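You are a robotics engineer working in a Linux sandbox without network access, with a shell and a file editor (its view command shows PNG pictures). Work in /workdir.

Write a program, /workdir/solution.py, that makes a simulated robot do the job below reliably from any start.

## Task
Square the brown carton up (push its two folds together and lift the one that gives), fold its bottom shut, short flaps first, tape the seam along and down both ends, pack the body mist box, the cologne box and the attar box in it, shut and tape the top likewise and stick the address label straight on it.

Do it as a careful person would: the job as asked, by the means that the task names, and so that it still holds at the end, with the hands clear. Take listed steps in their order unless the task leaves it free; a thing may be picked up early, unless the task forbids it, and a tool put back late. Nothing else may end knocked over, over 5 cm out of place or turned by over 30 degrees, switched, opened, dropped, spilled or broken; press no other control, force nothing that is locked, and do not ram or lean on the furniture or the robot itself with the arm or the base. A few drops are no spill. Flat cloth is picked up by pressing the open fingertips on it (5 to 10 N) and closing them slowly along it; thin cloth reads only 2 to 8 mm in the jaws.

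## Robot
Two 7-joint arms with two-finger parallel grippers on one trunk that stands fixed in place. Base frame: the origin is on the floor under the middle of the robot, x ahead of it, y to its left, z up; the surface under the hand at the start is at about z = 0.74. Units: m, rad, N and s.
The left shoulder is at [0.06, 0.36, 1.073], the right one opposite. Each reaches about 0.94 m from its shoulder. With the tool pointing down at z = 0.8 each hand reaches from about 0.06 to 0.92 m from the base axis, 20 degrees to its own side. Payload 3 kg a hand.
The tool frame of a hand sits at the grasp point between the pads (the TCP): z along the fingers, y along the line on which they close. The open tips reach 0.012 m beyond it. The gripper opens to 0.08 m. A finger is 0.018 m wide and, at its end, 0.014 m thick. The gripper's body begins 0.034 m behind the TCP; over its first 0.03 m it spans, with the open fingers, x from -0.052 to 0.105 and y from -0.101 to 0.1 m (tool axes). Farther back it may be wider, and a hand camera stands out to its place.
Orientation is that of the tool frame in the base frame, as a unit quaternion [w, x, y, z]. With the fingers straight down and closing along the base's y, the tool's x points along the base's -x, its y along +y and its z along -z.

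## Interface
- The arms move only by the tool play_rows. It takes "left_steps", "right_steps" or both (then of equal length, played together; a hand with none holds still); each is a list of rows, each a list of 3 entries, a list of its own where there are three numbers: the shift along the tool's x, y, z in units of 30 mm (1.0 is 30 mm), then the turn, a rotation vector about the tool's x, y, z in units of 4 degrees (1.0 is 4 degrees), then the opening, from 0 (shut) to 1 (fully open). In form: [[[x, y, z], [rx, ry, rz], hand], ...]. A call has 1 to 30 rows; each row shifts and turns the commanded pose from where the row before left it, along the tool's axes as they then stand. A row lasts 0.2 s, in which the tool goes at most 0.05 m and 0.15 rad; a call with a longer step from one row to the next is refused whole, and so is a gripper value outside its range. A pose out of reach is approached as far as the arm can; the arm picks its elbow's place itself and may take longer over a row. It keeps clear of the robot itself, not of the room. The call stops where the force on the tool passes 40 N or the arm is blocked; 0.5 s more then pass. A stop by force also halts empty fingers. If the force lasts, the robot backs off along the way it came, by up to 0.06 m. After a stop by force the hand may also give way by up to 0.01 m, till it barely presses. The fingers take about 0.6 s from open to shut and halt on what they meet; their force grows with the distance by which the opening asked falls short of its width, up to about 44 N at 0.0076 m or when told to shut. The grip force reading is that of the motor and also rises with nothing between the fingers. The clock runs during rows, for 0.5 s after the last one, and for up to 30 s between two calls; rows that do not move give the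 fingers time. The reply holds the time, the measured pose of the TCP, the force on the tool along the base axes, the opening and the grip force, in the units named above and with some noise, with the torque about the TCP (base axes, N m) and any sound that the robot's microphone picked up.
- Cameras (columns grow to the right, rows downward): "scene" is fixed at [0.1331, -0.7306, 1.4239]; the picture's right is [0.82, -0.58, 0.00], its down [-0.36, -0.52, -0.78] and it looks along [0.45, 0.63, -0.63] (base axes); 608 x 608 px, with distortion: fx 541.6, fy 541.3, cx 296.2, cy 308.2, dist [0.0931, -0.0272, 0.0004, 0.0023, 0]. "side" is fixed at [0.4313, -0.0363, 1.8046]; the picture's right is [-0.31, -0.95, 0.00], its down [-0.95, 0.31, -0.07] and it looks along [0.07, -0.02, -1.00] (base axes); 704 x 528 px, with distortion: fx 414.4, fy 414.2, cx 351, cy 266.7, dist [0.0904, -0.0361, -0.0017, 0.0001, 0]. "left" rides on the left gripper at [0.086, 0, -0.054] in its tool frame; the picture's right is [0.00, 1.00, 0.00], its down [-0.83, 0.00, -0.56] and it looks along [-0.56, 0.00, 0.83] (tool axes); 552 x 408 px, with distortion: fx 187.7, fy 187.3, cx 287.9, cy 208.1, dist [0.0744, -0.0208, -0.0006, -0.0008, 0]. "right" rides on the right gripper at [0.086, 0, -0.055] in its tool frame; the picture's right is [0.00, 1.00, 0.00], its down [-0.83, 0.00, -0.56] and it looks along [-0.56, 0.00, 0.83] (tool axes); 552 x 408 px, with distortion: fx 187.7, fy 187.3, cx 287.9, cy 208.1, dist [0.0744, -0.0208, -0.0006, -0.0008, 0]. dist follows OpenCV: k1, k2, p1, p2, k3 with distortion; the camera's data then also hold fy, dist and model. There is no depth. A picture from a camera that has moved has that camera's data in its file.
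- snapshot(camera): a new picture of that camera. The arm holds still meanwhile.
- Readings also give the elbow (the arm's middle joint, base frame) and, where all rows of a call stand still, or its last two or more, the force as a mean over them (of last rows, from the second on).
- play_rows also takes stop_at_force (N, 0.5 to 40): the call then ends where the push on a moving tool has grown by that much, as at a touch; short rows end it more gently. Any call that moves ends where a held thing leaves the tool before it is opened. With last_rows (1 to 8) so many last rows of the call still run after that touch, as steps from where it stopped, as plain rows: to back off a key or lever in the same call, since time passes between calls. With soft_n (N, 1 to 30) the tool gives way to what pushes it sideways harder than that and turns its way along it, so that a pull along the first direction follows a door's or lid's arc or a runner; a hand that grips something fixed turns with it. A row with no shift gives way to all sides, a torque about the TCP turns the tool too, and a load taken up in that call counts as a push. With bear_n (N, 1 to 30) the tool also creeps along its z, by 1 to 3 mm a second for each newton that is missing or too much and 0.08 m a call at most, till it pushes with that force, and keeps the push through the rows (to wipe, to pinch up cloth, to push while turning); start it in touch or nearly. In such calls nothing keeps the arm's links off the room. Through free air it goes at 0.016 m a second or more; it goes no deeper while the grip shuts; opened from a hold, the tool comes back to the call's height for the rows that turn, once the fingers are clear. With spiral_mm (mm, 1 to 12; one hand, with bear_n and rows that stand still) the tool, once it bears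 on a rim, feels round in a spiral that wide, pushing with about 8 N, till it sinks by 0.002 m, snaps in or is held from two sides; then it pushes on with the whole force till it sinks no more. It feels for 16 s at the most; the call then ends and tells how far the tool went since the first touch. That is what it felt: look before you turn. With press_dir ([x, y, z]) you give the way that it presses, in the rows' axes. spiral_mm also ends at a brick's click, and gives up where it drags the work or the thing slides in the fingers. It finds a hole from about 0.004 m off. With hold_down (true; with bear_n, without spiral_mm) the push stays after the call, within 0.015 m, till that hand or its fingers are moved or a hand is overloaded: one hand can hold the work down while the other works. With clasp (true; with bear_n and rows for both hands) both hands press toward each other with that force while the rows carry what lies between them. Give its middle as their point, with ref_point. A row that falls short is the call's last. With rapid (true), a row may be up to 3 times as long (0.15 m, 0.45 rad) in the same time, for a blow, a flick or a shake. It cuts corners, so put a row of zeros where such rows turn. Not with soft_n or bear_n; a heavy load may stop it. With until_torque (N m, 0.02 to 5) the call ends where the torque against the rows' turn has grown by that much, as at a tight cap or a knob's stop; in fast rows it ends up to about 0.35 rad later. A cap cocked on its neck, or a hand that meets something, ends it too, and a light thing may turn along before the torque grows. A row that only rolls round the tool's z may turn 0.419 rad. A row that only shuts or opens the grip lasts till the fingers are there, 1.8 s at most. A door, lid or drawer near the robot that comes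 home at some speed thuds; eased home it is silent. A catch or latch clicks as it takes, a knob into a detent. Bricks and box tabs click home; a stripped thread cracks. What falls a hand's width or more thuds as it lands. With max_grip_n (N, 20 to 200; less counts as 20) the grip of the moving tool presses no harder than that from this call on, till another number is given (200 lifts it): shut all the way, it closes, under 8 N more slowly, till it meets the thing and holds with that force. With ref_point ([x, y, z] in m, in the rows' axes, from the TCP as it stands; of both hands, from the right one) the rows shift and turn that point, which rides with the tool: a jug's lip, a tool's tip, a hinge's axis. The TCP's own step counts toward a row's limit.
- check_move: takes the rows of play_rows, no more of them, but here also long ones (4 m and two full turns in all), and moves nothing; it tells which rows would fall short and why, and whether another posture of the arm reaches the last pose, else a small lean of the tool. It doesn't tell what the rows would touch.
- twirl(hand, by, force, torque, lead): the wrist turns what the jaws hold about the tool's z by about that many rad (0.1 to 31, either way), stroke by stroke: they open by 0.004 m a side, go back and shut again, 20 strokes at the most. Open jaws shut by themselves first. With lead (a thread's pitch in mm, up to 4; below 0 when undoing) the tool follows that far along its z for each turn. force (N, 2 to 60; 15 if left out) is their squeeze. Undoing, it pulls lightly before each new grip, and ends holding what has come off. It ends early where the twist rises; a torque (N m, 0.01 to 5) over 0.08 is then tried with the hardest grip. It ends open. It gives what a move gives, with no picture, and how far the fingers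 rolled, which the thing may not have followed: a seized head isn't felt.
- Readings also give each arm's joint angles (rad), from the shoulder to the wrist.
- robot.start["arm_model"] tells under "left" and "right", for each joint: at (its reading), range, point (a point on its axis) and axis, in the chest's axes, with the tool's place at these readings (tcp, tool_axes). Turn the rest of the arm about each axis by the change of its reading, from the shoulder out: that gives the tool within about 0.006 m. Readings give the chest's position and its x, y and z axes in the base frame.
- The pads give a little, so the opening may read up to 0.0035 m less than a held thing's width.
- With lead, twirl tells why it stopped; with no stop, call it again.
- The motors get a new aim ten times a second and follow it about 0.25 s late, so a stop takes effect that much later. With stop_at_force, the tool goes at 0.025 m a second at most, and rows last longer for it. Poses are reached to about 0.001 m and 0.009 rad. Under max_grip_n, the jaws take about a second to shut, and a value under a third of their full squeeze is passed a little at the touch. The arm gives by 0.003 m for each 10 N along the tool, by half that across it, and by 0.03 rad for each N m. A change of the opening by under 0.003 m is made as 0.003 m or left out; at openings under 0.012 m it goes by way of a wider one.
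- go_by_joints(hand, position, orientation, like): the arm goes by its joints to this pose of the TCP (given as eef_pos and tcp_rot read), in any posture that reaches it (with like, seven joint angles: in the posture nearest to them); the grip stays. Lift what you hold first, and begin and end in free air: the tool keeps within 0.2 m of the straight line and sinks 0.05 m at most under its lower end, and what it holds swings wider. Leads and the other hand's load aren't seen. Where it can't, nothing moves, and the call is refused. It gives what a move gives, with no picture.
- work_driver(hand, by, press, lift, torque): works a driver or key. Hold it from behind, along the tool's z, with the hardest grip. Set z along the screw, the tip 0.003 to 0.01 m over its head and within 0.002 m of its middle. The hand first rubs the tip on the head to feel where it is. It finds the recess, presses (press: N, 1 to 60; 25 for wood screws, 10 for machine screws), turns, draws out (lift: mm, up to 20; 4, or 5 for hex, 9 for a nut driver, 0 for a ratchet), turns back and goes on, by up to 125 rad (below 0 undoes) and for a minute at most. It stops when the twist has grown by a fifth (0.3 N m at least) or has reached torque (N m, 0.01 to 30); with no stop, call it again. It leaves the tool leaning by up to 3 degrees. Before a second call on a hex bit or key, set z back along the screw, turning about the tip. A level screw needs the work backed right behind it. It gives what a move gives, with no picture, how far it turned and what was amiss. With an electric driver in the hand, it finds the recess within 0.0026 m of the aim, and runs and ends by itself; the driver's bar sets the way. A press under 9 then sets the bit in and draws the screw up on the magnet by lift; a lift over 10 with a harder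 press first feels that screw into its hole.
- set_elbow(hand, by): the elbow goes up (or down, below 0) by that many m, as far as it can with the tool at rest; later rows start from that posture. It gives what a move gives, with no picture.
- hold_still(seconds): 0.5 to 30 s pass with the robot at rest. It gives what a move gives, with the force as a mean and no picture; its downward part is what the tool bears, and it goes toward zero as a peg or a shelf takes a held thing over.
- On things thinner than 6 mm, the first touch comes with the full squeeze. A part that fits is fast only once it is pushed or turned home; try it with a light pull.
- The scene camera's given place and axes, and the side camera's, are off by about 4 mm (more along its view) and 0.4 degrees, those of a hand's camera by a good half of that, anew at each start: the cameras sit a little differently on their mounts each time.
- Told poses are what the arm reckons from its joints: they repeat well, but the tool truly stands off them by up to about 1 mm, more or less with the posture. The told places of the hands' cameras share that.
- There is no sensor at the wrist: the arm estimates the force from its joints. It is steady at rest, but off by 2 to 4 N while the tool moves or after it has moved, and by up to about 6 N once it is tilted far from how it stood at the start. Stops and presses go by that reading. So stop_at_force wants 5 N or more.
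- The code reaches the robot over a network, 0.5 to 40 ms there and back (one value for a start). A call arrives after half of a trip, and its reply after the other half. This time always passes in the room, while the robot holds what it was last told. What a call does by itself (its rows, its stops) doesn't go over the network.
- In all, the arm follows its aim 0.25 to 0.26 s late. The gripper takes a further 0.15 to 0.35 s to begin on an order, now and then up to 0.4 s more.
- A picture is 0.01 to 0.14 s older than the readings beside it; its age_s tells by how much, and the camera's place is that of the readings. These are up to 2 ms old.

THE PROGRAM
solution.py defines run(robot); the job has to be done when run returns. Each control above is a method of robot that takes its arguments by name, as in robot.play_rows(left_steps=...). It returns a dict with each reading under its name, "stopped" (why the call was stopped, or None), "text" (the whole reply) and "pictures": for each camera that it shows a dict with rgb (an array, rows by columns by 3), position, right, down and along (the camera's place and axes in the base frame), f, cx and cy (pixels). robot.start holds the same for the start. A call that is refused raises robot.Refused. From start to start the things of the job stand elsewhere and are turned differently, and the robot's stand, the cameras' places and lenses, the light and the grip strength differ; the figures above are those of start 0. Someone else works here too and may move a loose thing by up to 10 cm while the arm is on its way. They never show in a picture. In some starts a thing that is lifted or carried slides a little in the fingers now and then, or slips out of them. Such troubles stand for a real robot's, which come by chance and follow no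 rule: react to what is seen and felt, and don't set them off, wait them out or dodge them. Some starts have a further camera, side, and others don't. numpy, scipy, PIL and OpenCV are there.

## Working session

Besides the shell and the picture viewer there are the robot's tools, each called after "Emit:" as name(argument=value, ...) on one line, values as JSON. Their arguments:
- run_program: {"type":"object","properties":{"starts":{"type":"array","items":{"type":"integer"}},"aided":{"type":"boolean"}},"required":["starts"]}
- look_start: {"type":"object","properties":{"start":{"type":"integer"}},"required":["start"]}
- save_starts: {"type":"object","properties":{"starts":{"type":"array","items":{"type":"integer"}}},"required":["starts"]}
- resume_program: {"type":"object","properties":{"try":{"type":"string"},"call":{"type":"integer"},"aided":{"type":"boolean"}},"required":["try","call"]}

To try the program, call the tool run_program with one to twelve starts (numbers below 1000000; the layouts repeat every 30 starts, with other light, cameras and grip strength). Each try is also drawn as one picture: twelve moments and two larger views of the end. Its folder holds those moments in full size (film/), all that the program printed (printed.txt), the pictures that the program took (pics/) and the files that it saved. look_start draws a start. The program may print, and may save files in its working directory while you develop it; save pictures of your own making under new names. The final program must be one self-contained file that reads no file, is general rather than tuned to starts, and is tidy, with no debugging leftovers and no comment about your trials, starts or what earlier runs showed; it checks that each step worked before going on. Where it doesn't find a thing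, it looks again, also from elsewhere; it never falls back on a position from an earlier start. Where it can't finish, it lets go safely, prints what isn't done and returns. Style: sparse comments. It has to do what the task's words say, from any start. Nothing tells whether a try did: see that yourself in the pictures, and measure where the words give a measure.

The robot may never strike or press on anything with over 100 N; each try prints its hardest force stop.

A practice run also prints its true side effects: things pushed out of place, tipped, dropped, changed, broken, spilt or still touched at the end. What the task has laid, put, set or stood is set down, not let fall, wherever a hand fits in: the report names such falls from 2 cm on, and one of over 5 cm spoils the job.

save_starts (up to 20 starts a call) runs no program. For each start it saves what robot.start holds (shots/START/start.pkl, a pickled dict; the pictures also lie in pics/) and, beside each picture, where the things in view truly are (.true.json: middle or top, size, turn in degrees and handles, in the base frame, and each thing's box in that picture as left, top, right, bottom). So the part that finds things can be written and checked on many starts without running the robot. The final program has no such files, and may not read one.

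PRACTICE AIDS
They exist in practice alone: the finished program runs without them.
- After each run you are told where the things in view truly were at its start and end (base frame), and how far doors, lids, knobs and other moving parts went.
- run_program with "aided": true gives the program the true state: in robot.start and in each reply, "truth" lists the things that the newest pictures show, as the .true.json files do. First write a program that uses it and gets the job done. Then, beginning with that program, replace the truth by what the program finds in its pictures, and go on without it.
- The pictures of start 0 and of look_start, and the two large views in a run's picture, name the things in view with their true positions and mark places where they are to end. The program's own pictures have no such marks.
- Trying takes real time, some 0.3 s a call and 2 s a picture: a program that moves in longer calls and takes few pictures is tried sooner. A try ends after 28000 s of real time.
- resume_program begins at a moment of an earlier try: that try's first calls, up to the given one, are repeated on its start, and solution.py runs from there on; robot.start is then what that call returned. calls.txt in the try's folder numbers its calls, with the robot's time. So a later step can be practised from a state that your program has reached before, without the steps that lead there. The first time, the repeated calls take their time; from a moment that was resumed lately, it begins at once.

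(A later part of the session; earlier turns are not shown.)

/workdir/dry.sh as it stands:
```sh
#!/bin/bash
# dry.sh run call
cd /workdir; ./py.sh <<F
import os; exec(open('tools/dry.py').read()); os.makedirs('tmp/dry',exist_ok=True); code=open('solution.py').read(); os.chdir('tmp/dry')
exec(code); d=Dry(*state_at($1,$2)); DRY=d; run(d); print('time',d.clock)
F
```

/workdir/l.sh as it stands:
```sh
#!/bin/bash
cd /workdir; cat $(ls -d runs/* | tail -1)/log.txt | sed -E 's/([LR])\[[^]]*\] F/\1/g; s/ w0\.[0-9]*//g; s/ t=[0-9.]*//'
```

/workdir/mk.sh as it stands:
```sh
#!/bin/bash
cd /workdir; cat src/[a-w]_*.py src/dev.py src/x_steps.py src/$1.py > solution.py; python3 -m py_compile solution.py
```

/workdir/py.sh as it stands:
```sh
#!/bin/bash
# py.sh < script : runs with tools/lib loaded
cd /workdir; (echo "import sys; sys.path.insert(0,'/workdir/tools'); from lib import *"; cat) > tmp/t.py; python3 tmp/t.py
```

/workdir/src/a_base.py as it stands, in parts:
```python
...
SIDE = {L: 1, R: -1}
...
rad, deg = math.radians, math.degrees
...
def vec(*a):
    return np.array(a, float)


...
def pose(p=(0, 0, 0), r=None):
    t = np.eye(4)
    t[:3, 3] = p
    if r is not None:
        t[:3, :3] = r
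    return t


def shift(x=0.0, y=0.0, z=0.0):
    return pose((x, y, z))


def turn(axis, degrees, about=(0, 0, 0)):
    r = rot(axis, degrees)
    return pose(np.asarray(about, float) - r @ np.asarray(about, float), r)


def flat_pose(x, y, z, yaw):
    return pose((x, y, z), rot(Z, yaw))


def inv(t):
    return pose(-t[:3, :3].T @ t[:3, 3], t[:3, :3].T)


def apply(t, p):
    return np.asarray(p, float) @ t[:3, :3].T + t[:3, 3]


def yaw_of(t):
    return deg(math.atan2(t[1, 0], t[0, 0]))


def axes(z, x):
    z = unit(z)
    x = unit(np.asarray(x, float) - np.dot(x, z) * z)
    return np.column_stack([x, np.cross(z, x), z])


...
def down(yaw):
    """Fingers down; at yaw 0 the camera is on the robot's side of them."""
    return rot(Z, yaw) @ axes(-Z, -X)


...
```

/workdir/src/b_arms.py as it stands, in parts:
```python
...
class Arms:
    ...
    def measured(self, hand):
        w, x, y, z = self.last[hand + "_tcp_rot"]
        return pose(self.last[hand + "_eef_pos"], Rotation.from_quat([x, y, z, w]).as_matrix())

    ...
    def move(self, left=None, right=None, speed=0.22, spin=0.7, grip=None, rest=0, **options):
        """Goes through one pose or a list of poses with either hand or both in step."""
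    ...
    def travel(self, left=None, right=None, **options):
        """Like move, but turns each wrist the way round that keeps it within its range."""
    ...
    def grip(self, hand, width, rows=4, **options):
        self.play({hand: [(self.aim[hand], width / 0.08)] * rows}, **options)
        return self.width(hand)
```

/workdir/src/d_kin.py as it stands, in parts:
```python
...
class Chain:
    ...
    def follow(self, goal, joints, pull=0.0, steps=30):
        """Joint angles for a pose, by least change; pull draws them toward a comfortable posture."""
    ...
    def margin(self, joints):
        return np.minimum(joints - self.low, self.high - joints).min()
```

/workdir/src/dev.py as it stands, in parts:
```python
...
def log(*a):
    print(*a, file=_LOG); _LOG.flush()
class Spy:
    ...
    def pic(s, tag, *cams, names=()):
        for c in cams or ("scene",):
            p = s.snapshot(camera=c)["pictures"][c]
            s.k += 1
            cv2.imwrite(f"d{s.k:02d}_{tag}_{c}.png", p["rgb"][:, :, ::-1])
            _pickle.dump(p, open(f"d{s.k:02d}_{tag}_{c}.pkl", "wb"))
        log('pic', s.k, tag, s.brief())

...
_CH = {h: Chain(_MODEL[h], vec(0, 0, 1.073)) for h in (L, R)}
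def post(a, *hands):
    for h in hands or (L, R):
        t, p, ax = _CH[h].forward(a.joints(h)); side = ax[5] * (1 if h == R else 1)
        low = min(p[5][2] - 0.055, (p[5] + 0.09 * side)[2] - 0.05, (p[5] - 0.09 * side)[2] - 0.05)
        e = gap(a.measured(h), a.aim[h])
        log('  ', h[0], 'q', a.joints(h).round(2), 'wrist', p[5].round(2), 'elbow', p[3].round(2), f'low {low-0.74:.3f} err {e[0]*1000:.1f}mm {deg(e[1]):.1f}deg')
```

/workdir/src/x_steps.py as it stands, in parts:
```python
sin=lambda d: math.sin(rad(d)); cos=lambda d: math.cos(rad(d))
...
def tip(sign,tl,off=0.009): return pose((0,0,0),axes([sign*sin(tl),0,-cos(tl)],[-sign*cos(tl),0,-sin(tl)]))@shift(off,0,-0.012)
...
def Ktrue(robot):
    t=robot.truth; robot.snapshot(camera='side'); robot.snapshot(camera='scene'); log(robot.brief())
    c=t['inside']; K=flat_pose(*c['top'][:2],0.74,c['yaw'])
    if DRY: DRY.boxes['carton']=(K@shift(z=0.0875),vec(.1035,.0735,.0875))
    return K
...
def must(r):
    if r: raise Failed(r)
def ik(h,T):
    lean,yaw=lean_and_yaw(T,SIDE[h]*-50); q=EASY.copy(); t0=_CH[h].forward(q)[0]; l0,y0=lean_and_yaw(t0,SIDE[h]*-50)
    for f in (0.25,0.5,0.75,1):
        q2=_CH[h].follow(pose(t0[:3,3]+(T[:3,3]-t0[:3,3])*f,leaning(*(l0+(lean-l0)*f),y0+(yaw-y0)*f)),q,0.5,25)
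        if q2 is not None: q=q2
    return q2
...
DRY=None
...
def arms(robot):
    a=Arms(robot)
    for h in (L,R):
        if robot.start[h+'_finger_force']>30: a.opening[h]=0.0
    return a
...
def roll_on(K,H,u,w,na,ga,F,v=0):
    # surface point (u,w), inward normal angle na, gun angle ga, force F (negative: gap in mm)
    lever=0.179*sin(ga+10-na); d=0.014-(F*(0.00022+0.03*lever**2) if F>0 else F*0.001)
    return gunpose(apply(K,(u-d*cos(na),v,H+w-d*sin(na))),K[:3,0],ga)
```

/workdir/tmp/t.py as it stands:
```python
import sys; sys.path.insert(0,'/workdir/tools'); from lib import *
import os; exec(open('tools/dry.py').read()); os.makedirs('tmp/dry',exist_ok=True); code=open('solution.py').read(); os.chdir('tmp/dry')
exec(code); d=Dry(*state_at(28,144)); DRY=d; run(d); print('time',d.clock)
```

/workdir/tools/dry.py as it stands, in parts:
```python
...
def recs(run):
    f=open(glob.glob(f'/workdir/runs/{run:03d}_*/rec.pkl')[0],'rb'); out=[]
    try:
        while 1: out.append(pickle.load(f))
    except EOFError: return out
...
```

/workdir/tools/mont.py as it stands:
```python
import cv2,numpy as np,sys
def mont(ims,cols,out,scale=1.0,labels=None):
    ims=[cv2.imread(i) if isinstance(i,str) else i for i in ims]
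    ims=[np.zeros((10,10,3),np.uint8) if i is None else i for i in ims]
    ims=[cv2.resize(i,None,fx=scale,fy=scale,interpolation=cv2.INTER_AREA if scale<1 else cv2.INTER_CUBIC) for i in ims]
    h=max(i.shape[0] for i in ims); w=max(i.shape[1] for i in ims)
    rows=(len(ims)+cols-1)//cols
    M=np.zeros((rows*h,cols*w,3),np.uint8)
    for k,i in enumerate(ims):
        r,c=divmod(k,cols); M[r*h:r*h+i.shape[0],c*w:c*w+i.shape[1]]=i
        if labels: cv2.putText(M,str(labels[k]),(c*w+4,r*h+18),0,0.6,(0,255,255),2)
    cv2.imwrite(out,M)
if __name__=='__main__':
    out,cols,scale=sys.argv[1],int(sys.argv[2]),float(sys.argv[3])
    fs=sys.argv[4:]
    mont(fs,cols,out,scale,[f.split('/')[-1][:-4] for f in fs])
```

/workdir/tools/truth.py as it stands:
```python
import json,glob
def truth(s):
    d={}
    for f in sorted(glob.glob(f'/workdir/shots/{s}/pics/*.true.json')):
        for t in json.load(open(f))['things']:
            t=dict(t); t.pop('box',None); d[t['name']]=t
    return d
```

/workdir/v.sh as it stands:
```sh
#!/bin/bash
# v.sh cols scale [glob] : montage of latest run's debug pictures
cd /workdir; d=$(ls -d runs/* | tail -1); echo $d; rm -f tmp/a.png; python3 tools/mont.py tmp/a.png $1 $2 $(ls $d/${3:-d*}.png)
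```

View /workdir/tmp/a.png

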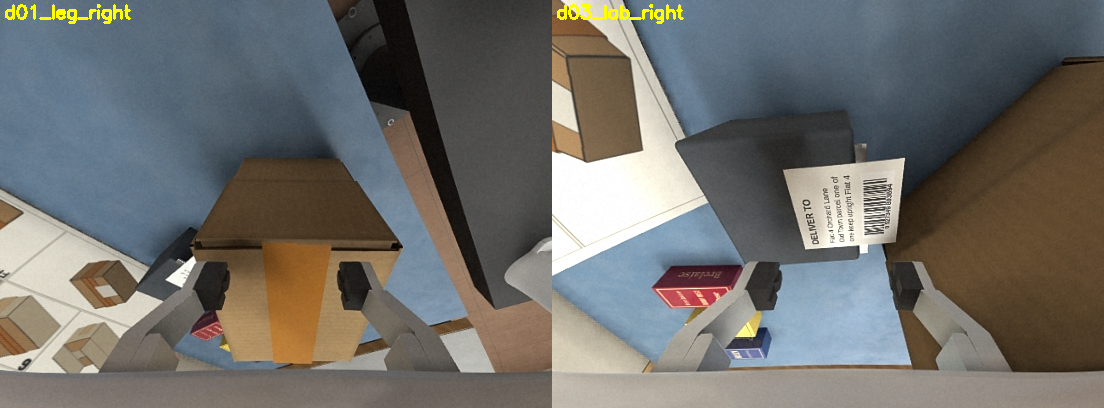

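```bash
cd /workdir; ./py.sh <<'E'
exec(open('tools/dry.py').read())
K=flat_pose(0.398,-0.051,0.74,-127)
GRASP=pose((-0.04,-0.0175,0.029),down(0))
for run in (25,27,28):
  print(run)
  for name,kw,r in recs(run):
    if 'right_steps' not in kw: continue
    T=pose(r['right_eef_pos'],Rotation.from_quat(np.roll(r['right_tcp_rot'],-1)).as_matrix())
    G=inv(K)@T@inv(GRASP)
    if abs(G[1,2])<0.9: continue
    g=[t for t in r.get('truth',[]) if t['name']=='red tape gun']
    gc=apply(inv(K@G),g[0]['centre'])*1000 if g else vec(0,0,0)
    gh=apply(inv(K@G),g[0]['handles'][0])*1000 if g else vec(0,0,0)
    print('ga %.1f'%deg(math.atan2(G[2,0],G[0,0])),'roller',(apply(G,(0.1363,-0.0485,0.029))*1000).round(1),'F',(K[:3,:3].T@r['right_wrist_force']).round(1),'M',(K[:3,:3].T@r['right_wrist_torque']).round(2),gc.round(0),gh.round(0),[l for l in r['text'].split('\n') if 'heard' in l])
E
```

```text
25
ga -90.1 roller [-99.9 158.8 230.1] F [-0.4 -0.7 -4.8] M [ 0.   -0.17  0.  ] [-3.  0. 28.] [-97. -18.  29.] []
ga -75.1 roller [-153.7   58.9  179. ] F [-2.3  1.3 -3.6] M [ 0.05 -0.28  0.46] [-3.  0. 28.] [-96. -17.  29.] []
ga -65.3 roller [-135.6  -10.5  128.3] F [-2.1  0.2 -3.6] M [ 0.13 -0.02  0.34] [-2.  0. 28.] [-96. -18.  29.] []
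ga -65.3 roller [-123.5  -11.2  128.2] F [-1.8  0.  -2.5] M [ 0.29 -0.22  0.26] [-2. -1. 28.] [-97. -18.  29.] []
ga -65.3 roller [-121.2  -11.1  128. ] F [-2.6  0.3 -3.1] M [ 0.22 -0.13  0.42] [-3.  0. 28.] [-96. -18.  29.] []
ga -65.3 roller [-118.2  -11.6  127.6] F [-2.3 -0.6 -4.1] M [-0.15 -0.13  0.31] [-3. -0. 28.] [-96. -18.  29.] []
ga -66.1 roller [-118.2  -11.   126.8] F [-6.4 -0.8 -4.8] M [-0.15  0.43  0.27] [-2. -0. 28.] [-96. -18.  28.] ['heard: rip']
ga -66.8 roller [-117.9  -11.2  126.4] F [-9.3 -1.  -3.4] M [-0.02  0.91  0.32] [-2. -1. 28.] [-96. -18.  30.] []
ga -67.0 roller [-115.4  -11.1  126. ] F [-11.   -1.5  -3. ] M [-0.09  1.03  0.41] [-3.  0. 28.] [-96. -19.  29.] []
ga -66.9 roller [-114.8  -10.3  146. ] F [-7.8 -0.8 -2.3] M [0.24 0.79 0.3 ] [-3.  0. 28.] [-96. -19.  29.] ['heard: rip']
ga -66.9 roller [-114.5  -11.2  165.5] F [-8.3 -1.5 -3.9] M [0.1  0.96 0.33] [-3.  1. 29.] [-97. -19.  29.] ['heard: rip']
ga -66.7 roller [-113.7  -10.9  176.2] F [-9.2 -0.6 -1.8] M [0.16 0.92 0.4 ] [-3.  1. 29.] [-96. -18.  29.] []
ga -65.3 roller [-108.7  -11.2  182.1] F [-5.  -1.7 -1.7] M [0.18 0.01 0.31] [-3.  1. 28.] [-96. -18.  29.] ['heard: rip']
ga -64.0 roller [-92.1 -12.  186.6] F [-1.1 -1.7  1.5] M [ 0.05 -0.68  0.19] [-2. -1. 28.] [-96. -17.  29.] []
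ga -63.9 roller [-71.9 -12.3 186.6] F [-2.8 -1.1  3.5] M [-0.07 -0.79  0.33] [-3. -0. 28.] [-95. -18.  29.] ['heard: rip']
27
ga -64.3 roller [-69.3 -12.8 185.8] F [-3.1 -0.6  8.4] M [ 0.08 -1.15  0.35] [-2. -1. 29.] [-95. -17.  29.] ['heard: rip']
ga -79.8 roller [-38.6  -8.9 186.1] F [-2.6 -3.2  9.2] M [ 0.16 -0.82  0.39] [-2. -1. 29.] [-96. -17.  29.] ['heard: rip']
ga -102.0 roller [-15.3  -9.9 187.8] F [-2.8  0.4 17.5] M [-0.01  0.33  0.21] [-3. -0. 28.] [-96. -17.  29.] ['heard: rip']
ga -122.6 roller [ 22.5  -9.8 185.3] F [-3.3  0.7 11. ] M [0.27 0.82 0.34] [-3.  2. 28.] [-96. -19.  29.] ['heard: rip']
ga -144.8 roller [ 64.2  -9.  182.5] F [-3.4 -0.7  5.4] M [0.08 0.91 0.44] [-4.  1. 28.] [-96. -20.  29.] ['heard: rip, rip']
28
ga -141.1 roller [104.7 -10.9 182.6] F [-0.5 -0.1  4.7] M [0.22 0.4  0.15] [-4.  1. 28.] [-96. -20.  29.] ['heard: rip']
ga -140.1 roller [116.  -11.6 179.4] F [-2.2 -0.3 -3.2] M [ 0.09 -0.25  0.38] [-3.  0. 29.] [-96. -18.  29.] []
ga -139.6 roller [117.5 -11.  169.9] F [ 0.8 -1.  -1.9] M [ 0.29 -0.76  0.46] [-3.  0. 29.] [-97. -17.  29.] []
ga -140.0 roller [117.5 -11.3 140.4] F [-0.9 -1.1 -2.8] M [ 0.1  -0.35  0.17] [-3. -0. 29.] [-97. -17.  29.] []
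ga -140.0 roller [117.5 -10.6 115.9] F [-1.  -0.9 -2.5] M [ 0.24 -0.67  0.38] [-3. -1. 28.] [-96. -18.  29.] []
ga -133.5 roller [117.3 -11.3 117. ] F [-1.1 -1.7 -3.2] M [-0.07 -0.42  0.27] [-3. -0. 28.] [-96. -17.  29.] []
ga -128.0 roller [118.4 -11.5 116.2] F [ 1.3 -1.  -3.9] M [ 0.06 -0.71 -0.06] [-3.  1. 29.] [-97. -17.  28.] ['heard: snap']
ga -122.2 roller [122.8 -12.  116.5] F [10.2  0.6  4.5] M [ 0.11 -0.79  0.27] [-3. -0. 29.] [-96. -17.  29.] []
ga -116.9 roller [125.2 -12.3 118.2] F [17.2  0.3 14.1] M [ 0.27 -1.19  0.11] [-3. -1. 29.] [-97. -16.  29.] []
ga -118.5 roller [124.3 -12.5 116.8] F [-0.6 -1.5 -1.6] M [ 0.04 -0.32  0.37] [-3. -1. 29.] [-97. -16.  29.] []
ga -118.3 roller [132.1 -11.5 117.1] F [-2.  -1.3 -3.4] M [ 0.08 -0.26  0.46] [-3. -1. 29.] [-97. -16.  29.] []
ga -118.3 roller [161.5 -11.9 117.6] F [-2.1 -1.5 -1.2] M [ 0.4  -0.31  0.21] [-3. -1. 29.] [-97. -16.  29.] []
```

```bash
cd /workdir; ./py.sh <<'E'
import os; os.chdir('tmp/dry')
exec(open('/workdir/src/dev.py').read()); exec(open('/workdir/src/x_steps.py').read())
for P in ((0.34,0.0),(0.4,-0.05),(0.5,-0.1),(0.66,-0.1)):
 for ang in (-110,-90,-70):
  out=[]
  for h in (L,R):
    s=SIDE[h]; D=flat_pose(*P,0.74,ang)
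    def T(spin,z,tilt=90): return D@pose((-s*0.118,0,z),axes([s*sin(tilt),0,-cos(tilt)],Z))@turn(Z,spin)
    q0=ik(h,T(0,0.2))
    if q0 is None: out.append('none'); continue
    o=f'{h[0]} q7={q0[6]:.2f} q5={q0[4]:.2f}'
    for sg in (1,-1):
        q=q0;m=9
        for sp,z,tl in [(sg*k,0.2,90) for k in range(10,181,10)]+[(sg*180,0.13,78)]:
            q=_CH[h].follow(T(sp,z,tl),q)
            if q is None: break
            m=min(m,_CH[h].margin(q))
        o+=f' [{sg}: {"FAIL at %d"%sp if q is None else "m=%.2f q7=%.2f"%(m,q[6])}]'
    out.append(o)
  print(P,ang,*out)
E
```

```text
(0.34, 0.0) -110 l q7=0.34 q5=1.34 [1: m=0.49 q7=-2.86] [-1: FAIL at -100] none
(0.34, 0.0) -90 l q7=0.21 q5=1.70 [1: m=0.17 q7=-3.01] [-1: FAIL at -110] r q7=0.21 q5=1.70 [1: FAIL at 110] [-1: m=0.17 q7=-3.01]
(0.34, 0.0) -70 none r q7=0.34 q5=1.34 [1: FAIL at 100] [-1: m=0.49 q7=-2.86]
(0.4, -0.05) -110 l q7=0.43 q5=1.42 [1: m=0.70 q7=-2.75] [-1: FAIL at -100] r q7=0.16 q5=1.96 [1: FAIL at 120] [-1: m=0.03 q7=-3.08]
(0.4, -0.05) -90 l q7=0.27 q5=1.81 [1: m=0.37 q7=-2.92] [-1: FAIL at -110] r q7=0.28 q5=1.52 [1: FAIL at 110] [-1: m=0.33 q7=-2.93]
(0.4, -0.05) -70 l q7=0.13 q5=2.37 [1: m=0.11 q7=-3.09] [-1: FAIL at -120] r q7=0.40 q5=1.23 [1: FAIL at 100] [-1: m=0.67 q7=-2.78]
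(0.5, -0.1) -110 l q7=0.59 q5=1.42 [1: m=1.06 q7=-2.57] [-1: FAIL at -90] r q7=0.26 q5=1.79 [1: FAIL at 110] [-1: m=0.31 q7=-2.94]
(0.5, -0.1) -90 l q7=0.39 q5=1.82 [1: m=0.70 q7=-2.77] [-1: FAIL at -100] r q7=0.40 q5=1.43 [1: FAIL at 100] [-1: m=0.64 q7=-2.79]
(0.5, -0.1) -70 l q7=0.19 q5=2.35 [1: m=0.44 q7=-2.96] [-1: FAIL at -110] r q7=0.52 q5=1.15 [1: FAIL at 90] [-1: m=1.01 q7=-2.63]
(0.66, -0.1) -110 l q7=0.90 q5=1.27 [1: m=0.64 q7=-2.23] [-1: FAIL at -70] r q7=0.45 q5=1.81 [1: FAIL at 100] [-1: m=0.79 q7=-2.71]
(0.66, -0.1) -90 l q7=0.63 q5=1.66 [1: m=0.96 q7=-2.51] [-1: FAIL at -90] r q7=0.63 q5=1.44 [1: FAIL at 90] [-1: m=1.01 q7=-2.54]
(0.66, -0.1) -70 l q7=0.37 q5=2.14 [1: m=0.65 q7=-2.71] [-1: FAIL at -110] r q7=0.84 q5=1.15 [1: FAIL at 80] [-1: m=0.69 q7=-2.31]
```

```bash
cd /workdir; cat >> src/x_steps.py <<'E'
def flip(robot,a,K,o=0.036):
    be=optimize.brentq(lambda b:(0.1035-o/2*sin(b))/cos(b)-(0.0735-o/2*cos(b))/sin(b),10,50); d=(0.1035-o/2*sin(be))/cos(be)
    ang=min((yaw_of(K)+s*be+k for s in(1,-1) for k in (0,180,-180)),key=lambda x:abs(x+90)); log('flip',be,d,ang)
    D=lambda z,sp=0: flat_pose(*K[:2,3],0.74+z,ang)@turn(X,-sp)
    both=lambda D,ex,tl,off: (D@shift(-d-ex,0,off)@tip(1,tl,off),D@shift(d+ex,0,off)@tip(-1,tl,off))
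    z=0.117
    must(a.travel(*both(D(0.28),0.06,76,0.009),grip={L:o,R:o}))
    must(a.move(*both(D(z),0.04,76,0.009),speed=0.12))
    must(a.move(*both(D(z),0.006,76,0.009),speed=0.05,rest=2)); robot.pic('pre','scene')
    if DRY: DRY.boxes.pop('carton')
    must(a.move(*both(D(z),-0.003,76,0.009),speed=0.01,rest=3))
    must(a.move(*both(D(0.16),-0.003,76,0.009),speed=0.06,rest=2))
    must(a.move(*both(D(0.23),-0.003,90,0.009),speed=0.06,rest=2))
    must(a.move(*zip(*[both(D(0.23,s),-0.003,90,0) for s in range(20,181,20)]),spin=0.6,rest=2)); robot.pic('flipped','scene')
    must(a.move(*both(D(0.09,180),-0.003,104,-0.009),speed=0.08,rest=2))
    must(a.move(*both(D(0.176-z,180),-0.003,104,-0.009),speed=0.02,rest=2)); post(a); robot.pic('down','scene')
    if DRY: DRY.boxes['carton']=(flat_pose(*K[:2,3],0.74+0.0875,2*ang-yaw_of(K)),vec(.1035,.0735,.0875))
    must(a.move(*both(D(0.178-z,180),0.04,104,-0.009),speed=0.04))
    must(a.move(*both(D(0.28,180),0.06,104,-0.009)))
E
cat > src/x1.py <<'E'
def run(robot):
    robot=Spy(robot); a=arms(robot); K=flat_pose(0.398,-0.051,0.74,-127)
    g=lambda *p,v=-0.011: roll_on(K,0.175,*p,v=v)
    if DRY: DRY.boxes.pop('gun')
    for u,w,na,f in ((0.1035,0,-90,7),(0.1035,0,-135,10),(0.1035,0,-180,14),(0.1035,-0.03,-180,14),(0.1035,-0.05,-180,14)): must(a.move(None,g(u,w,na,-142,f),speed=0.03,rest=2))
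    for ga,f in ((-136,14),(-132,12),(-130,12),(-128,10)):
        must(a.move(None,g(0.1035,-0.05,-180,ga,f),speed=0.03,spin=0.1,rest=2))
        if 'snap' in a.last['text']: break
    must(a.move(None,g(0.1035,-0.05,-180,ga,-40),speed=0.05,rest=2))
    a.aim[L]=a.measured(L)
    G=flat_pose(0.495,-0.5,0.74,-6)@GRASP
    must(a.move(shift(z=0.1)@a.aim[L],shift(z=0.05)@a.aim[R]))
    must(a.travel(pose((0.45,0.3,1.08),down(-50)),shift(z=0.12)@G))
    must(a.move(None,shift(z=0.02)@G,speed=0.1))
    a.move(None,shift(z=-0.004)@G,speed=0.02,stop_at_force=8)
    a.grip(R,0.06); must(a.move(None,shift(z=0.2)@G))
    must(a.travel(None,K@pose((0.11,0.01,0.21),axes(-Z,X))))
    robot.pic('leg','right')
    K=Ktrue(robot)
    flip(robot,a,K)
    must(a.travel(pose((0.45,0.25,1.05),down(-50)),pose((0.45,-0.3,1.05),down(50)))); post(a); robot.pic('end','scene','side')
E
./mk.sh x1; ./dry.sh 28 130
```

```text
#14   r.finger-table=13
#15   r.finger-table=13
#21   r.q4=0.05
#22   l.cam-table=23 r.cam-table=23 r.q4=0.12
#23   l.cam-table=23 r.cam-table=23
#25   l.cam-table=23 r.cam-table=23
#31   r.rear-table=24 l.rear-table=24
#33   r.rear-table=25 l.rear-table=25
time 61.500000000000014
```

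```bash
cd /workdir; sed -i 's/both(D(z),0.04,76/both(D(z),0.03,76/; s/both(D(0.28),0.06,76/both(D(0.31),0.03,76/' src/x_steps.py; ./mk.sh x1; ./dry.sh 28 130 | head -4
```

```text
#14   r.finger-table=13
#15   r.finger-table=13
#21   r.q4=0.07
#22   r.q4=0.12 l.cam-table=23 r.cam-table=23
```

Emit:
resume_program(try="028_start12", call=130, aided=true)

```text
start 12: the program ran to its end; ended at 295 s after 35 calls; force stops 0; side effects: none; picture: runs/030_start12/film.png
truly, at the start (base frame, m): brown carton middle [0.358, -0.123, 0.742], turned -92.0 degrees; body mist box middle [0.31, 0.092, 0.758], turned -124.0 degrees; brown carton inside top [0.313, -0.121, 0.813], turned -92.0 degrees; cologne box middle [0.472, 0.125, 0.758], turned -6.0 degrees; attar box middle [0.6, 0.212, 0.758], turned 97.0 degrees; address label middle [0.556, -0.081, 0.815], turned -84.0 degrees; carton leaflet middle [0.803, -0.255, 0.873], turned -89.0 degrees; brown carton back top flap middle [0.438, -0.266, 0.751], turned to 0.0 degrees (shut 90.0, open 0.0); red tape gun middle [0.492, -0.5, 0.769], turned -6.0 degrees; label feeder middle [0.599, -0.076, 0.777], turned -84.0 degrees; brown carton back wall middle [0.352, -0.262, 0.751], turned to 178.0 degrees (shut 90.0, open 0.0); brown carton front top flap middle [0.444, -0.126, 0.742], turned to 0.0 degrees (shut 90.0, open 0.0); brown carton left top flap middle [0.441, -0.096, 0.748], turned to 0.0 degrees (shut 90.0, open 0.0); brown carton left wall middle [0.359, -0.092, 0.748], turned to 2.0 degrees (shut 90.0, open 0.0); brown carton back bottom flap middle [0.266, -0.259, 0.751], turned to 0.0 degrees (shut 90.0, open 0.0)
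truly, at the end (base frame, m): brown carton middle [0.457, -0.02, 0.792], turned -64.0 degrees; body mist box middle [0.76, 0.1, 0.758], turned -90.0 degrees; brown carton inside top [0.393, -0.052, 0.748], turned -64.0 degrees; cologne box middle [0.76, 0.199, 0.758], turned 90.0 degrees; attar box middle [0.76, 0.3, 0.758], turned 90.0 degrees; address label middle [0.556, -0.081, 0.815], turned -84.0 degrees; brown carton right top flap middle [0.438, -0.144, 0.875], turned to -0.0 degrees (shut 90.0, open 0.0); brown carton left top flap middle [0.347, 0.038, 0.875], turned to 0.0 degrees (shut 90.0, open 0.0); brown carton back top flap middle [0.332, -0.084, 0.879], turned to 5.8 degrees (shut 90.0, open 0.0); brown carton right wall middle [0.438, -0.144, 0.792], turned to 89.3 degrees (shut 90.0, open 0.0); brown carton front top flap middle [0.457, -0.02, 0.879], turned to -0.2 degrees (shut 90.0, open 0.0); brown carton left wall middle [0.347, 0.038, 0.792], turned to 89.3 degrees (shut 90.0, open 0.0); red tape gun middle [0.488, -0.507, 0.769], turned -6.0 degrees; brown carton back wall middle [0.329, -0.085, 0.792], turned to 90.7 degrees (shut 90.0, open 0.0); brown carton right bottom flap middle [0.422, -0.112, 0.746], turned to 90.0 degrees (shut 90.0, open 0.0); label feeder middle [0.599, -0.076, 0.777], turned -84.0 degrees
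truly, parts that move: brown carton back top flap turns from 90 (shut) to 0 (open) degrees: 0 at the start, 0 to 5.9 on the way, 5.8 at the end; brown carton back wall turns from 90 (shut) to 0 (open) degrees: 178 at the start, 90.7 to 178 on the way, 90.7 at the end; brown carton front top flap turns from 90 (shut) to 0 (open) degrees: 0 at the start, -0.9 to 1.6 on the way, -0.2 at the end; brown carton left top flap turns from 90 (shut) to 0 (open) degrees: 0 at the start, 0 to 0 on the way, 0 at the end; brown carton left wall turns from 90 (shut) to 0 (open) degrees: 2 at the start, 2 to 89.3 on the way, 89.3 at the end; brown carton back bottom flap turns from 90 (shut) to 0 (open) degrees: 0 at the start, 0 to 90.3 on the way, 90.3 at the end; brown carton front bottom flap turns from 90 (shut) to 0 (open) degrees: 90.4 at the start, 90.3 to 90.4 on the way, 90.3 at the end; brown carton left bottom flap turns from 90 (shut) to 0 (open) degrees: 90 at the start, 90 to 90 on the way, 90 at the end
```

```bash
cd /workdir; ./l.sh | cut -c1-170; ./v.sh 3 0.7
```

```text
#1 R[-0.3,1.5,3.3] heard: rip | gun=[0.278,-0.19,1.05]y53t90
#2 R[0.8,1.8,-3.2] | gun=[0.273,-0.197,1.045]y53t90
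#3 R[-3.6,-4.0,-2.2] heard: rip | gun=[0.275,-0.195,1.035]y53t90
#4 R[-2.3,-1.1,-3.1] heard: rip | gun=[0.275,-0.196,1.006]y53t90
#5 R[-3.4,-1.3,-2.8] heard: rip | gun=[0.275,-0.196,0.986]y53t90
#6 R[-3.0,-3.2,-2.9] | carton=[0.34,-0.008,0.861]y-127t91 gun=[0.284,-0.184,0.992]y53t90 ft=-1
#7 R[-3.8,-3.4,-2.2] heard: snap | gun=[0.289,-0.177,0.997]y53t90
#8 R[0.7,1.6,-3.4] | gun=[0.259,-0.216,0.999]y53t90
#9 L[0.3,1.1,0.3] R[0.6,1.1,-4.1] | carton=[0.339,-0.007,0.861]y-127t90 gun=[0.26,-0.215,1.049]y53t90 ft=-0
#10 L[-0.4,-1.1,-0.3] R[-1.1,0.9,-3.7] | gun=[0.49,-0.503,0.891]y-6t3
#11 R[-0.5,-0.5,-3.7] | gun=[0.488,-0.505,0.791]y-6t2
#12 R[-2.0,-1.4,1.5] | gun=[0.489,-0.506,0.77]y-6t1
#13 R[-1.1,0.6,1.4] | gun=[0.488,-0.507,0.769]y-6t0
#14 R[0.1,-1.1,-0.2] 
#15 R[-1.3,-0.3,0.0] 
pic 1 leg 

flip 31.753752287932024 0.11057883445316287 -95.246247712068
#19 L[-2.4,2.0,-1.0] R[-0.4,1.3,-0.4] 
#20 L[-2.8,1.2,0.0] R[-1.7,-0.8,-1.2] 
#21 L[-2.2,1.6,-0.1] R[-2.0,-0.8,-0.9] 
pic 2 pre 
#23 L[-1.8,5.0,-0.7] R[-1.2,-3.6,0.6] | carton=[0.338,-0.009,0.861]y-127t90
#24 L[-0.8,7.9,-2.4] R[-1.2,-4.8,-1.6] | carton=[0.339,-0.008,0.904]y-127t90
#25 L[-0.1,7.6,-3.1] R[-2.7,-6.7,-2.4] | carton=[0.339,-0.007,0.974]y-127t90
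#26 L[-1.4,8.1,-2.9] R[-2.4,-5.7,-1.9] | carton=[0.458,-0.018,0.957]y-63t89
pic 3 flipped 
#28 L[-2.1,1.4,-0.9] R[-2.1,-1.1,-0.8] | carton=[0.457,-0.02,0.816]y-64t89
#29 L[-2.8,1.1,-0.3] R[-0.9,-0.1,-0.1] | carton=[0.457,-0.02,0.792]y-64t90
   l q [ 0.75  0.58 -0.42  2.48  1.85  1.5   0.19] wrist [0.41 0.25 0.93] elbow [0.26 0.22 1.3 ] low 0.128 err 5.2mm 0.6deg
   r q [ 2.14 -0.77 -2.25  2.67  1.4   0.72  0.05] wrist [ 0.36 -0.35  0.94] elbow [ 0.25 -0.54  1.27] low 0.143 err 8.5mm 1.8deg
pic 4 down 
#31 L[-1.7,0.3,-0.6] R[0.2,0.2,-0.7] 
#32 L[-2.7,0.8,-1.0] R[-0.4,0.0,-1.3] 
#33 L[-0.3,0.1,0.9] R[-1.6,0.3,-0.9] 
   l q [ 0.57 -0.42 -0.29  2.55 -0.14  1.01 -0.49] wrist [0.37 0.28 1.25] elbow [0.02 0.41 1.39] low 0.460 err 3.3mm 0.5deg
   r q [ 2.08  0.95 -2.08  2.51  0.78  1.34 -1.37] wrist [ 0.38 -0.25  1.25] elbow [ 0.01 -0.12  1.29] low 0.460 err 2.4mm 1.9deg
pic 6 end 
runs/030_start12
```

View /workdir/tmp/a.png

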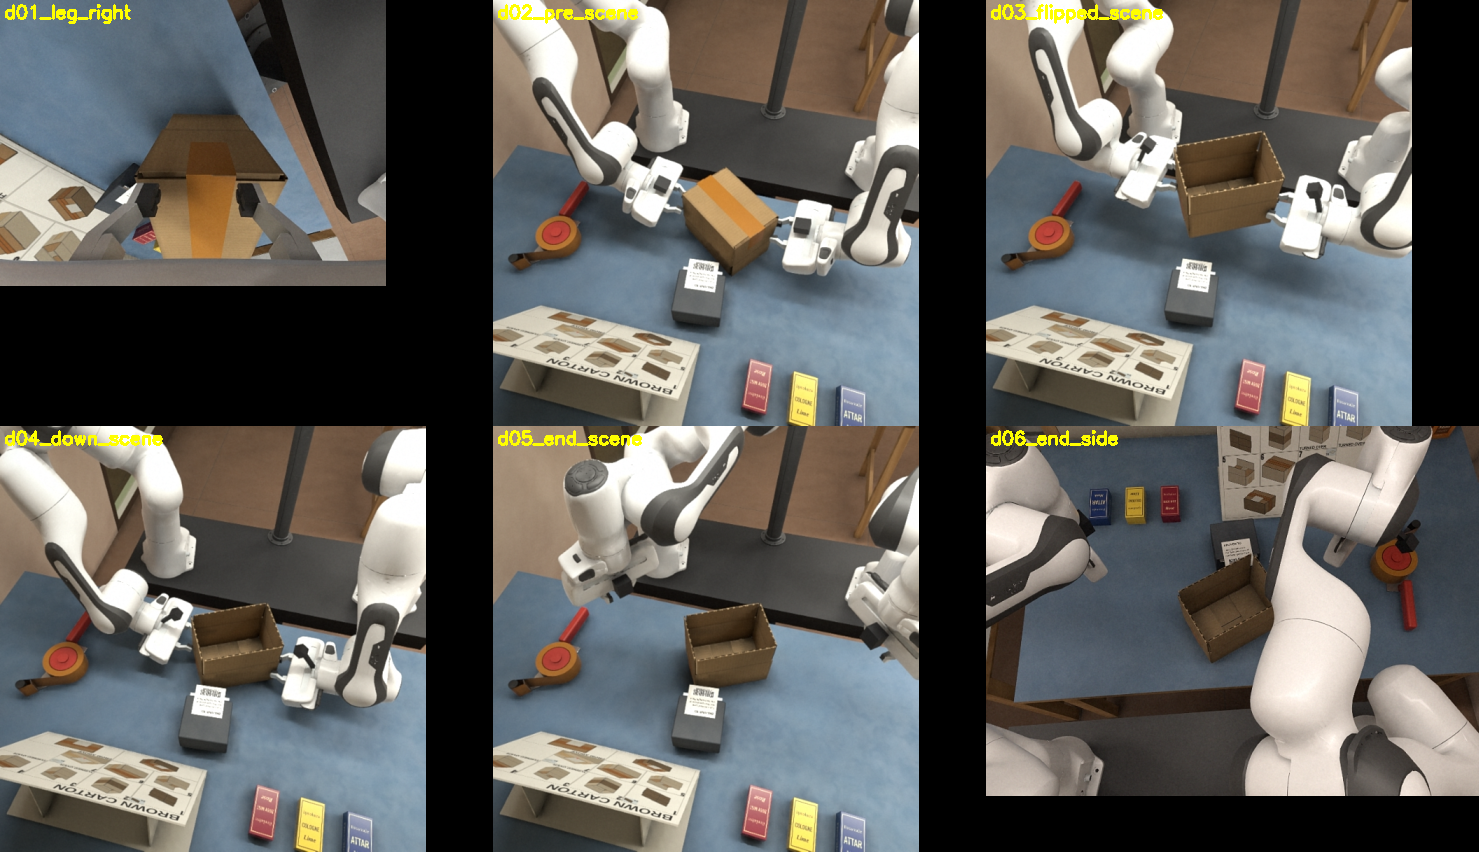

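```bash
cd /workdir
cat > src/x1.py <<'E'
def run(robot):
    robot=Spy(robot); a=arms(robot); K=flat_pose(0.398,-0.051,0.74,-127)
    if DRY: DRY.boxes['carton']=(K@shift(z=0.0875),vec(.1035,.0735,.0875))
    lab=flat_pose(0.556,-0.081,0.815,-84); t=38
    P=lambda x,y=-0.031,z=0: lab@pose((x,y,z),axes((-cos(t),0,-sin(t)),-Y))
    must(a.travel(pose((0.56,0.03,0.96),down(-70)),P(0.09,z=0.15),grip={R:0.04}))
    must(a.move(None,P(0.08),speed=0.1))
    must(a.move(None,P(0.032),speed=0.04,rest=2)); robot.pic('a','right'); post(a,R)
    a.grip(R,0,rows=8,max_grip_n=20); robot.pic('b','right','left')
    must(a.move(None,P(0.032,-0.033,0.01),speed=0.02,rest=2)); robot.pic('c','right')
    must(a.move(None,P(0.035,-0.033,0.03),speed=0.02,rest=2)); robot.pic('d','right')
    must(a.move(None,P(0.04,-0.033,0.12),speed=0.04,rest=2)); robot.pic('e','right','left','scene')
    log(robot.truth['address label'])
E
./mk.sh x1; ./dry.sh 29 157
```

```text
#2   r.finger-feeder=16 r.body-table=21
#3   r.finger-feeder=6 r.body-feeder=13 r.cam-carton=16 r.body-table=21 r.rear-feeder=24
#5   r.finger-feeder=6 r.body-feeder=13 r.cam-carton=16 r.body-table=21 r.rear-feeder=24
#8   r.finger-feeder=8 r.cam-carton=15 r.body-feeder=20
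#10   r.cam-carton=16 r.finger-feeder=17
#12   r.cam-carton=17
time 16.9
```

Emit:
resume_program(try="029_start12", call=157, aided=true)

```text
start 12: the program ran to its end; ended at 295 s after 15 calls; force stops 0; side effects: wk label is still touched; picture: runs/031_start12/film.png
truly, at the start (base frame, m): brown carton middle [0.358, -0.123, 0.742], turned -92.0 degrees; body mist box middle [0.31, 0.092, 0.758], turned -124.0 degrees; brown carton inside top [0.313, -0.121, 0.813], turned -92.0 degrees; cologne box middle [0.472, 0.125, 0.758], turned -6.0 degrees; attar box middle [0.6, 0.212, 0.758], turned 97.0 degrees; address label middle [0.556, -0.081, 0.815], turned -84.0 degrees; carton leaflet middle [0.803, -0.255, 0.873], turned -89.0 degrees; brown carton back top flap middle [0.438, -0.266, 0.751], turned to 0.0 degrees (shut 90.0, open 0.0); red tape gun middle [0.492, -0.5, 0.769], turned -6.0 degrees; label feeder middle [0.599, -0.076, 0.777], turned -84.0 degrees; brown carton back wall middle [0.352, -0.262, 0.751], turned to 178.0 degrees (shut 90.0, open 0.0); brown carton front top flap middle [0.444, -0.126, 0.742], turned to 0.0 degrees (shut 90.0, open 0.0); brown carton left top flap middle [0.441, -0.096, 0.748], turned to 0.0 degrees (shut 90.0, open 0.0); brown carton left wall middle [0.359, -0.092, 0.748], turned to 2.0 degrees (shut 90.0, open 0.0); brown carton back bottom flap middle [0.266, -0.259, 0.751], turned to 0.0 degrees (shut 90.0, open 0.0)
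truly, at the end (base frame, m): brown carton middle [0.341, -0.008, 0.861], turned -127.0 degrees; body mist box middle [0.76, 0.1, 0.758], turned -90.0 degrees; brown carton inside top [0.398, -0.051, 0.906], turned -127.0 degrees; cologne box middle [0.76, 0.199, 0.758], turned 90.0 degrees; attar box middle [0.76, 0.3, 0.758], turned 90.0 degrees; address label middle [0.556, -0.099, 0.911], turned -86.0 degrees; brown carton back wall middle [0.455, -0.095, 0.861], turned to 90.8 degrees (shut 90.0, open 0.0); brown carton back bottom flap middle [0.426, -0.074, 0.912], turned to 90.3 degrees (shut 90.0, open 0.0); brown carton left bottom flap middle [0.437, 0.002, 0.908], turned to 90.0 degrees (shut 90.0, open 0.0); brown carton left wall middle [0.459, 0.03, 0.861], turned to 89.2 degrees (shut 90.0, open 0.0); brown carton right bottom flap middle [0.358, -0.105, 0.908], turned to 90.0 degrees (shut 90.0, open 0.0); brown carton back top flap middle [0.451, -0.093, 0.775], turned to 6.5 degrees (shut 90.0, open 0.0); label feeder middle [0.599, -0.076, 0.777], turned -84.0 degrees; brown carton front bottom flap middle [0.369, -0.029, 0.912], turned to 90.3 degrees (shut 90.0, open 0.0); brown carton right wall middle [0.337, -0.133, 0.861], turned to 89.2 degrees (shut 90.0, open 0.0); brown carton left top flap middle [0.459, 0.03, 0.779], turned to -0.0 degrees (shut 90.0, open 0.0)
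truly, parts that move: brown carton back top flap turns from 90 (shut) to 0 (open) degrees: 0 at the start, 0 to 6.5 on the way, 6.5 at the end; brown carton back wall turns from 90 (shut) to 0 (open) degrees: 178 at the start, 90.8 to 178 on the way, 90.8 at the end; brown carton front top flap turns from 90 (shut) to 0 (open) degrees: 0 at the start, -0.5 to 0 on the way, -0.5 at the end; brown carton left top flap turns from 90 (shut) to 0 (open) degrees: 0 at the start, 0 to 0 on the way, -0 at the end; brown carton left wall turns from 90 (shut) to 0 (open) degrees: 2 at the start, 2 to 89.2 on the way, 89.2 at the end; brown carton back bottom flap turns from 90 (shut) to 0 (open) degrees: 0 at the start, 0 to 90.3 on the way, 90.3 at the end; brown carton front bottom flap turns from 90 (shut) to 0 (open) degrees: 90.3 at the start, 90.3 to 90.3 on the way, 90.3 at the end; brown carton left bottom flap turns from 90 (shut) to 0 (open) degrees: 90 at the start, 90 to 90 on the way, 90 at the end
```

```bash
cd /workdir; cat $(ls -d runs/* | tail -1)/log.txt | cut -c1-200; ./v.sh 3 0.9
```

```text
#1 t=279.7 L[0.56,0.0302,0.9606] F[-1.2,-0.4,-0.9] w0.0799 R[0.5355,-0.1743,0.9655] F[-0.1,0.2,0.5] w0.0401 
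#2 t=281.8 R[0.5342,-0.1648,0.8152] F[-1.0,0.7,-0.6] w0.0401 
#3 t=283.9 R[0.5295,-0.1178,0.8145] F[-0.3,-1.2,-0.7] w0.0401 
pic 1 a 
   r q [-0.01  0.49  0.29  2.24  1.3   0.79 -1.  ] wrist [ 0.49 -0.24  1.  ] elbow [ 0.28 -0.34  1.31] low 0.172 err 2.1mm 0.3deg
#5 t=287.7 R[0.5293,-0.1164,0.8213] F[-6.0,1.8,18.6] w0.0067 | label=[0.556,-0.08,0.818]y-84t0
pic 3 b 
#8 t=289.3 R[0.5284,-0.114,0.8269] F[3.8,7.2,6.0] w0.0012 | label=[0.556,-0.079,0.822]y-84t0
pic 4 c 
#10 t=291.4 R[0.528,-0.1203,0.8439] F[-0.5,1.3,-1.4] w0.0002 | label=[0.556,-0.088,0.831]y-86t20
pic 5 d 
#12 t=294.8 R[0.5284,-0.1243,0.9344] F[-0.3,-0.3,-1.7] w0.0002 | label=[0.556,-0.099,0.911]y-86t47
pic 8 e 
{'name': 'address label', 'centre': [0.556, -0.099, 0.911], 'size': [0.076, 0.08, 0.0], 'yaw': -86.0, 'tilt': 47, 'foot_top_z': [0.882, 0.94]}
runs/031_start12
```

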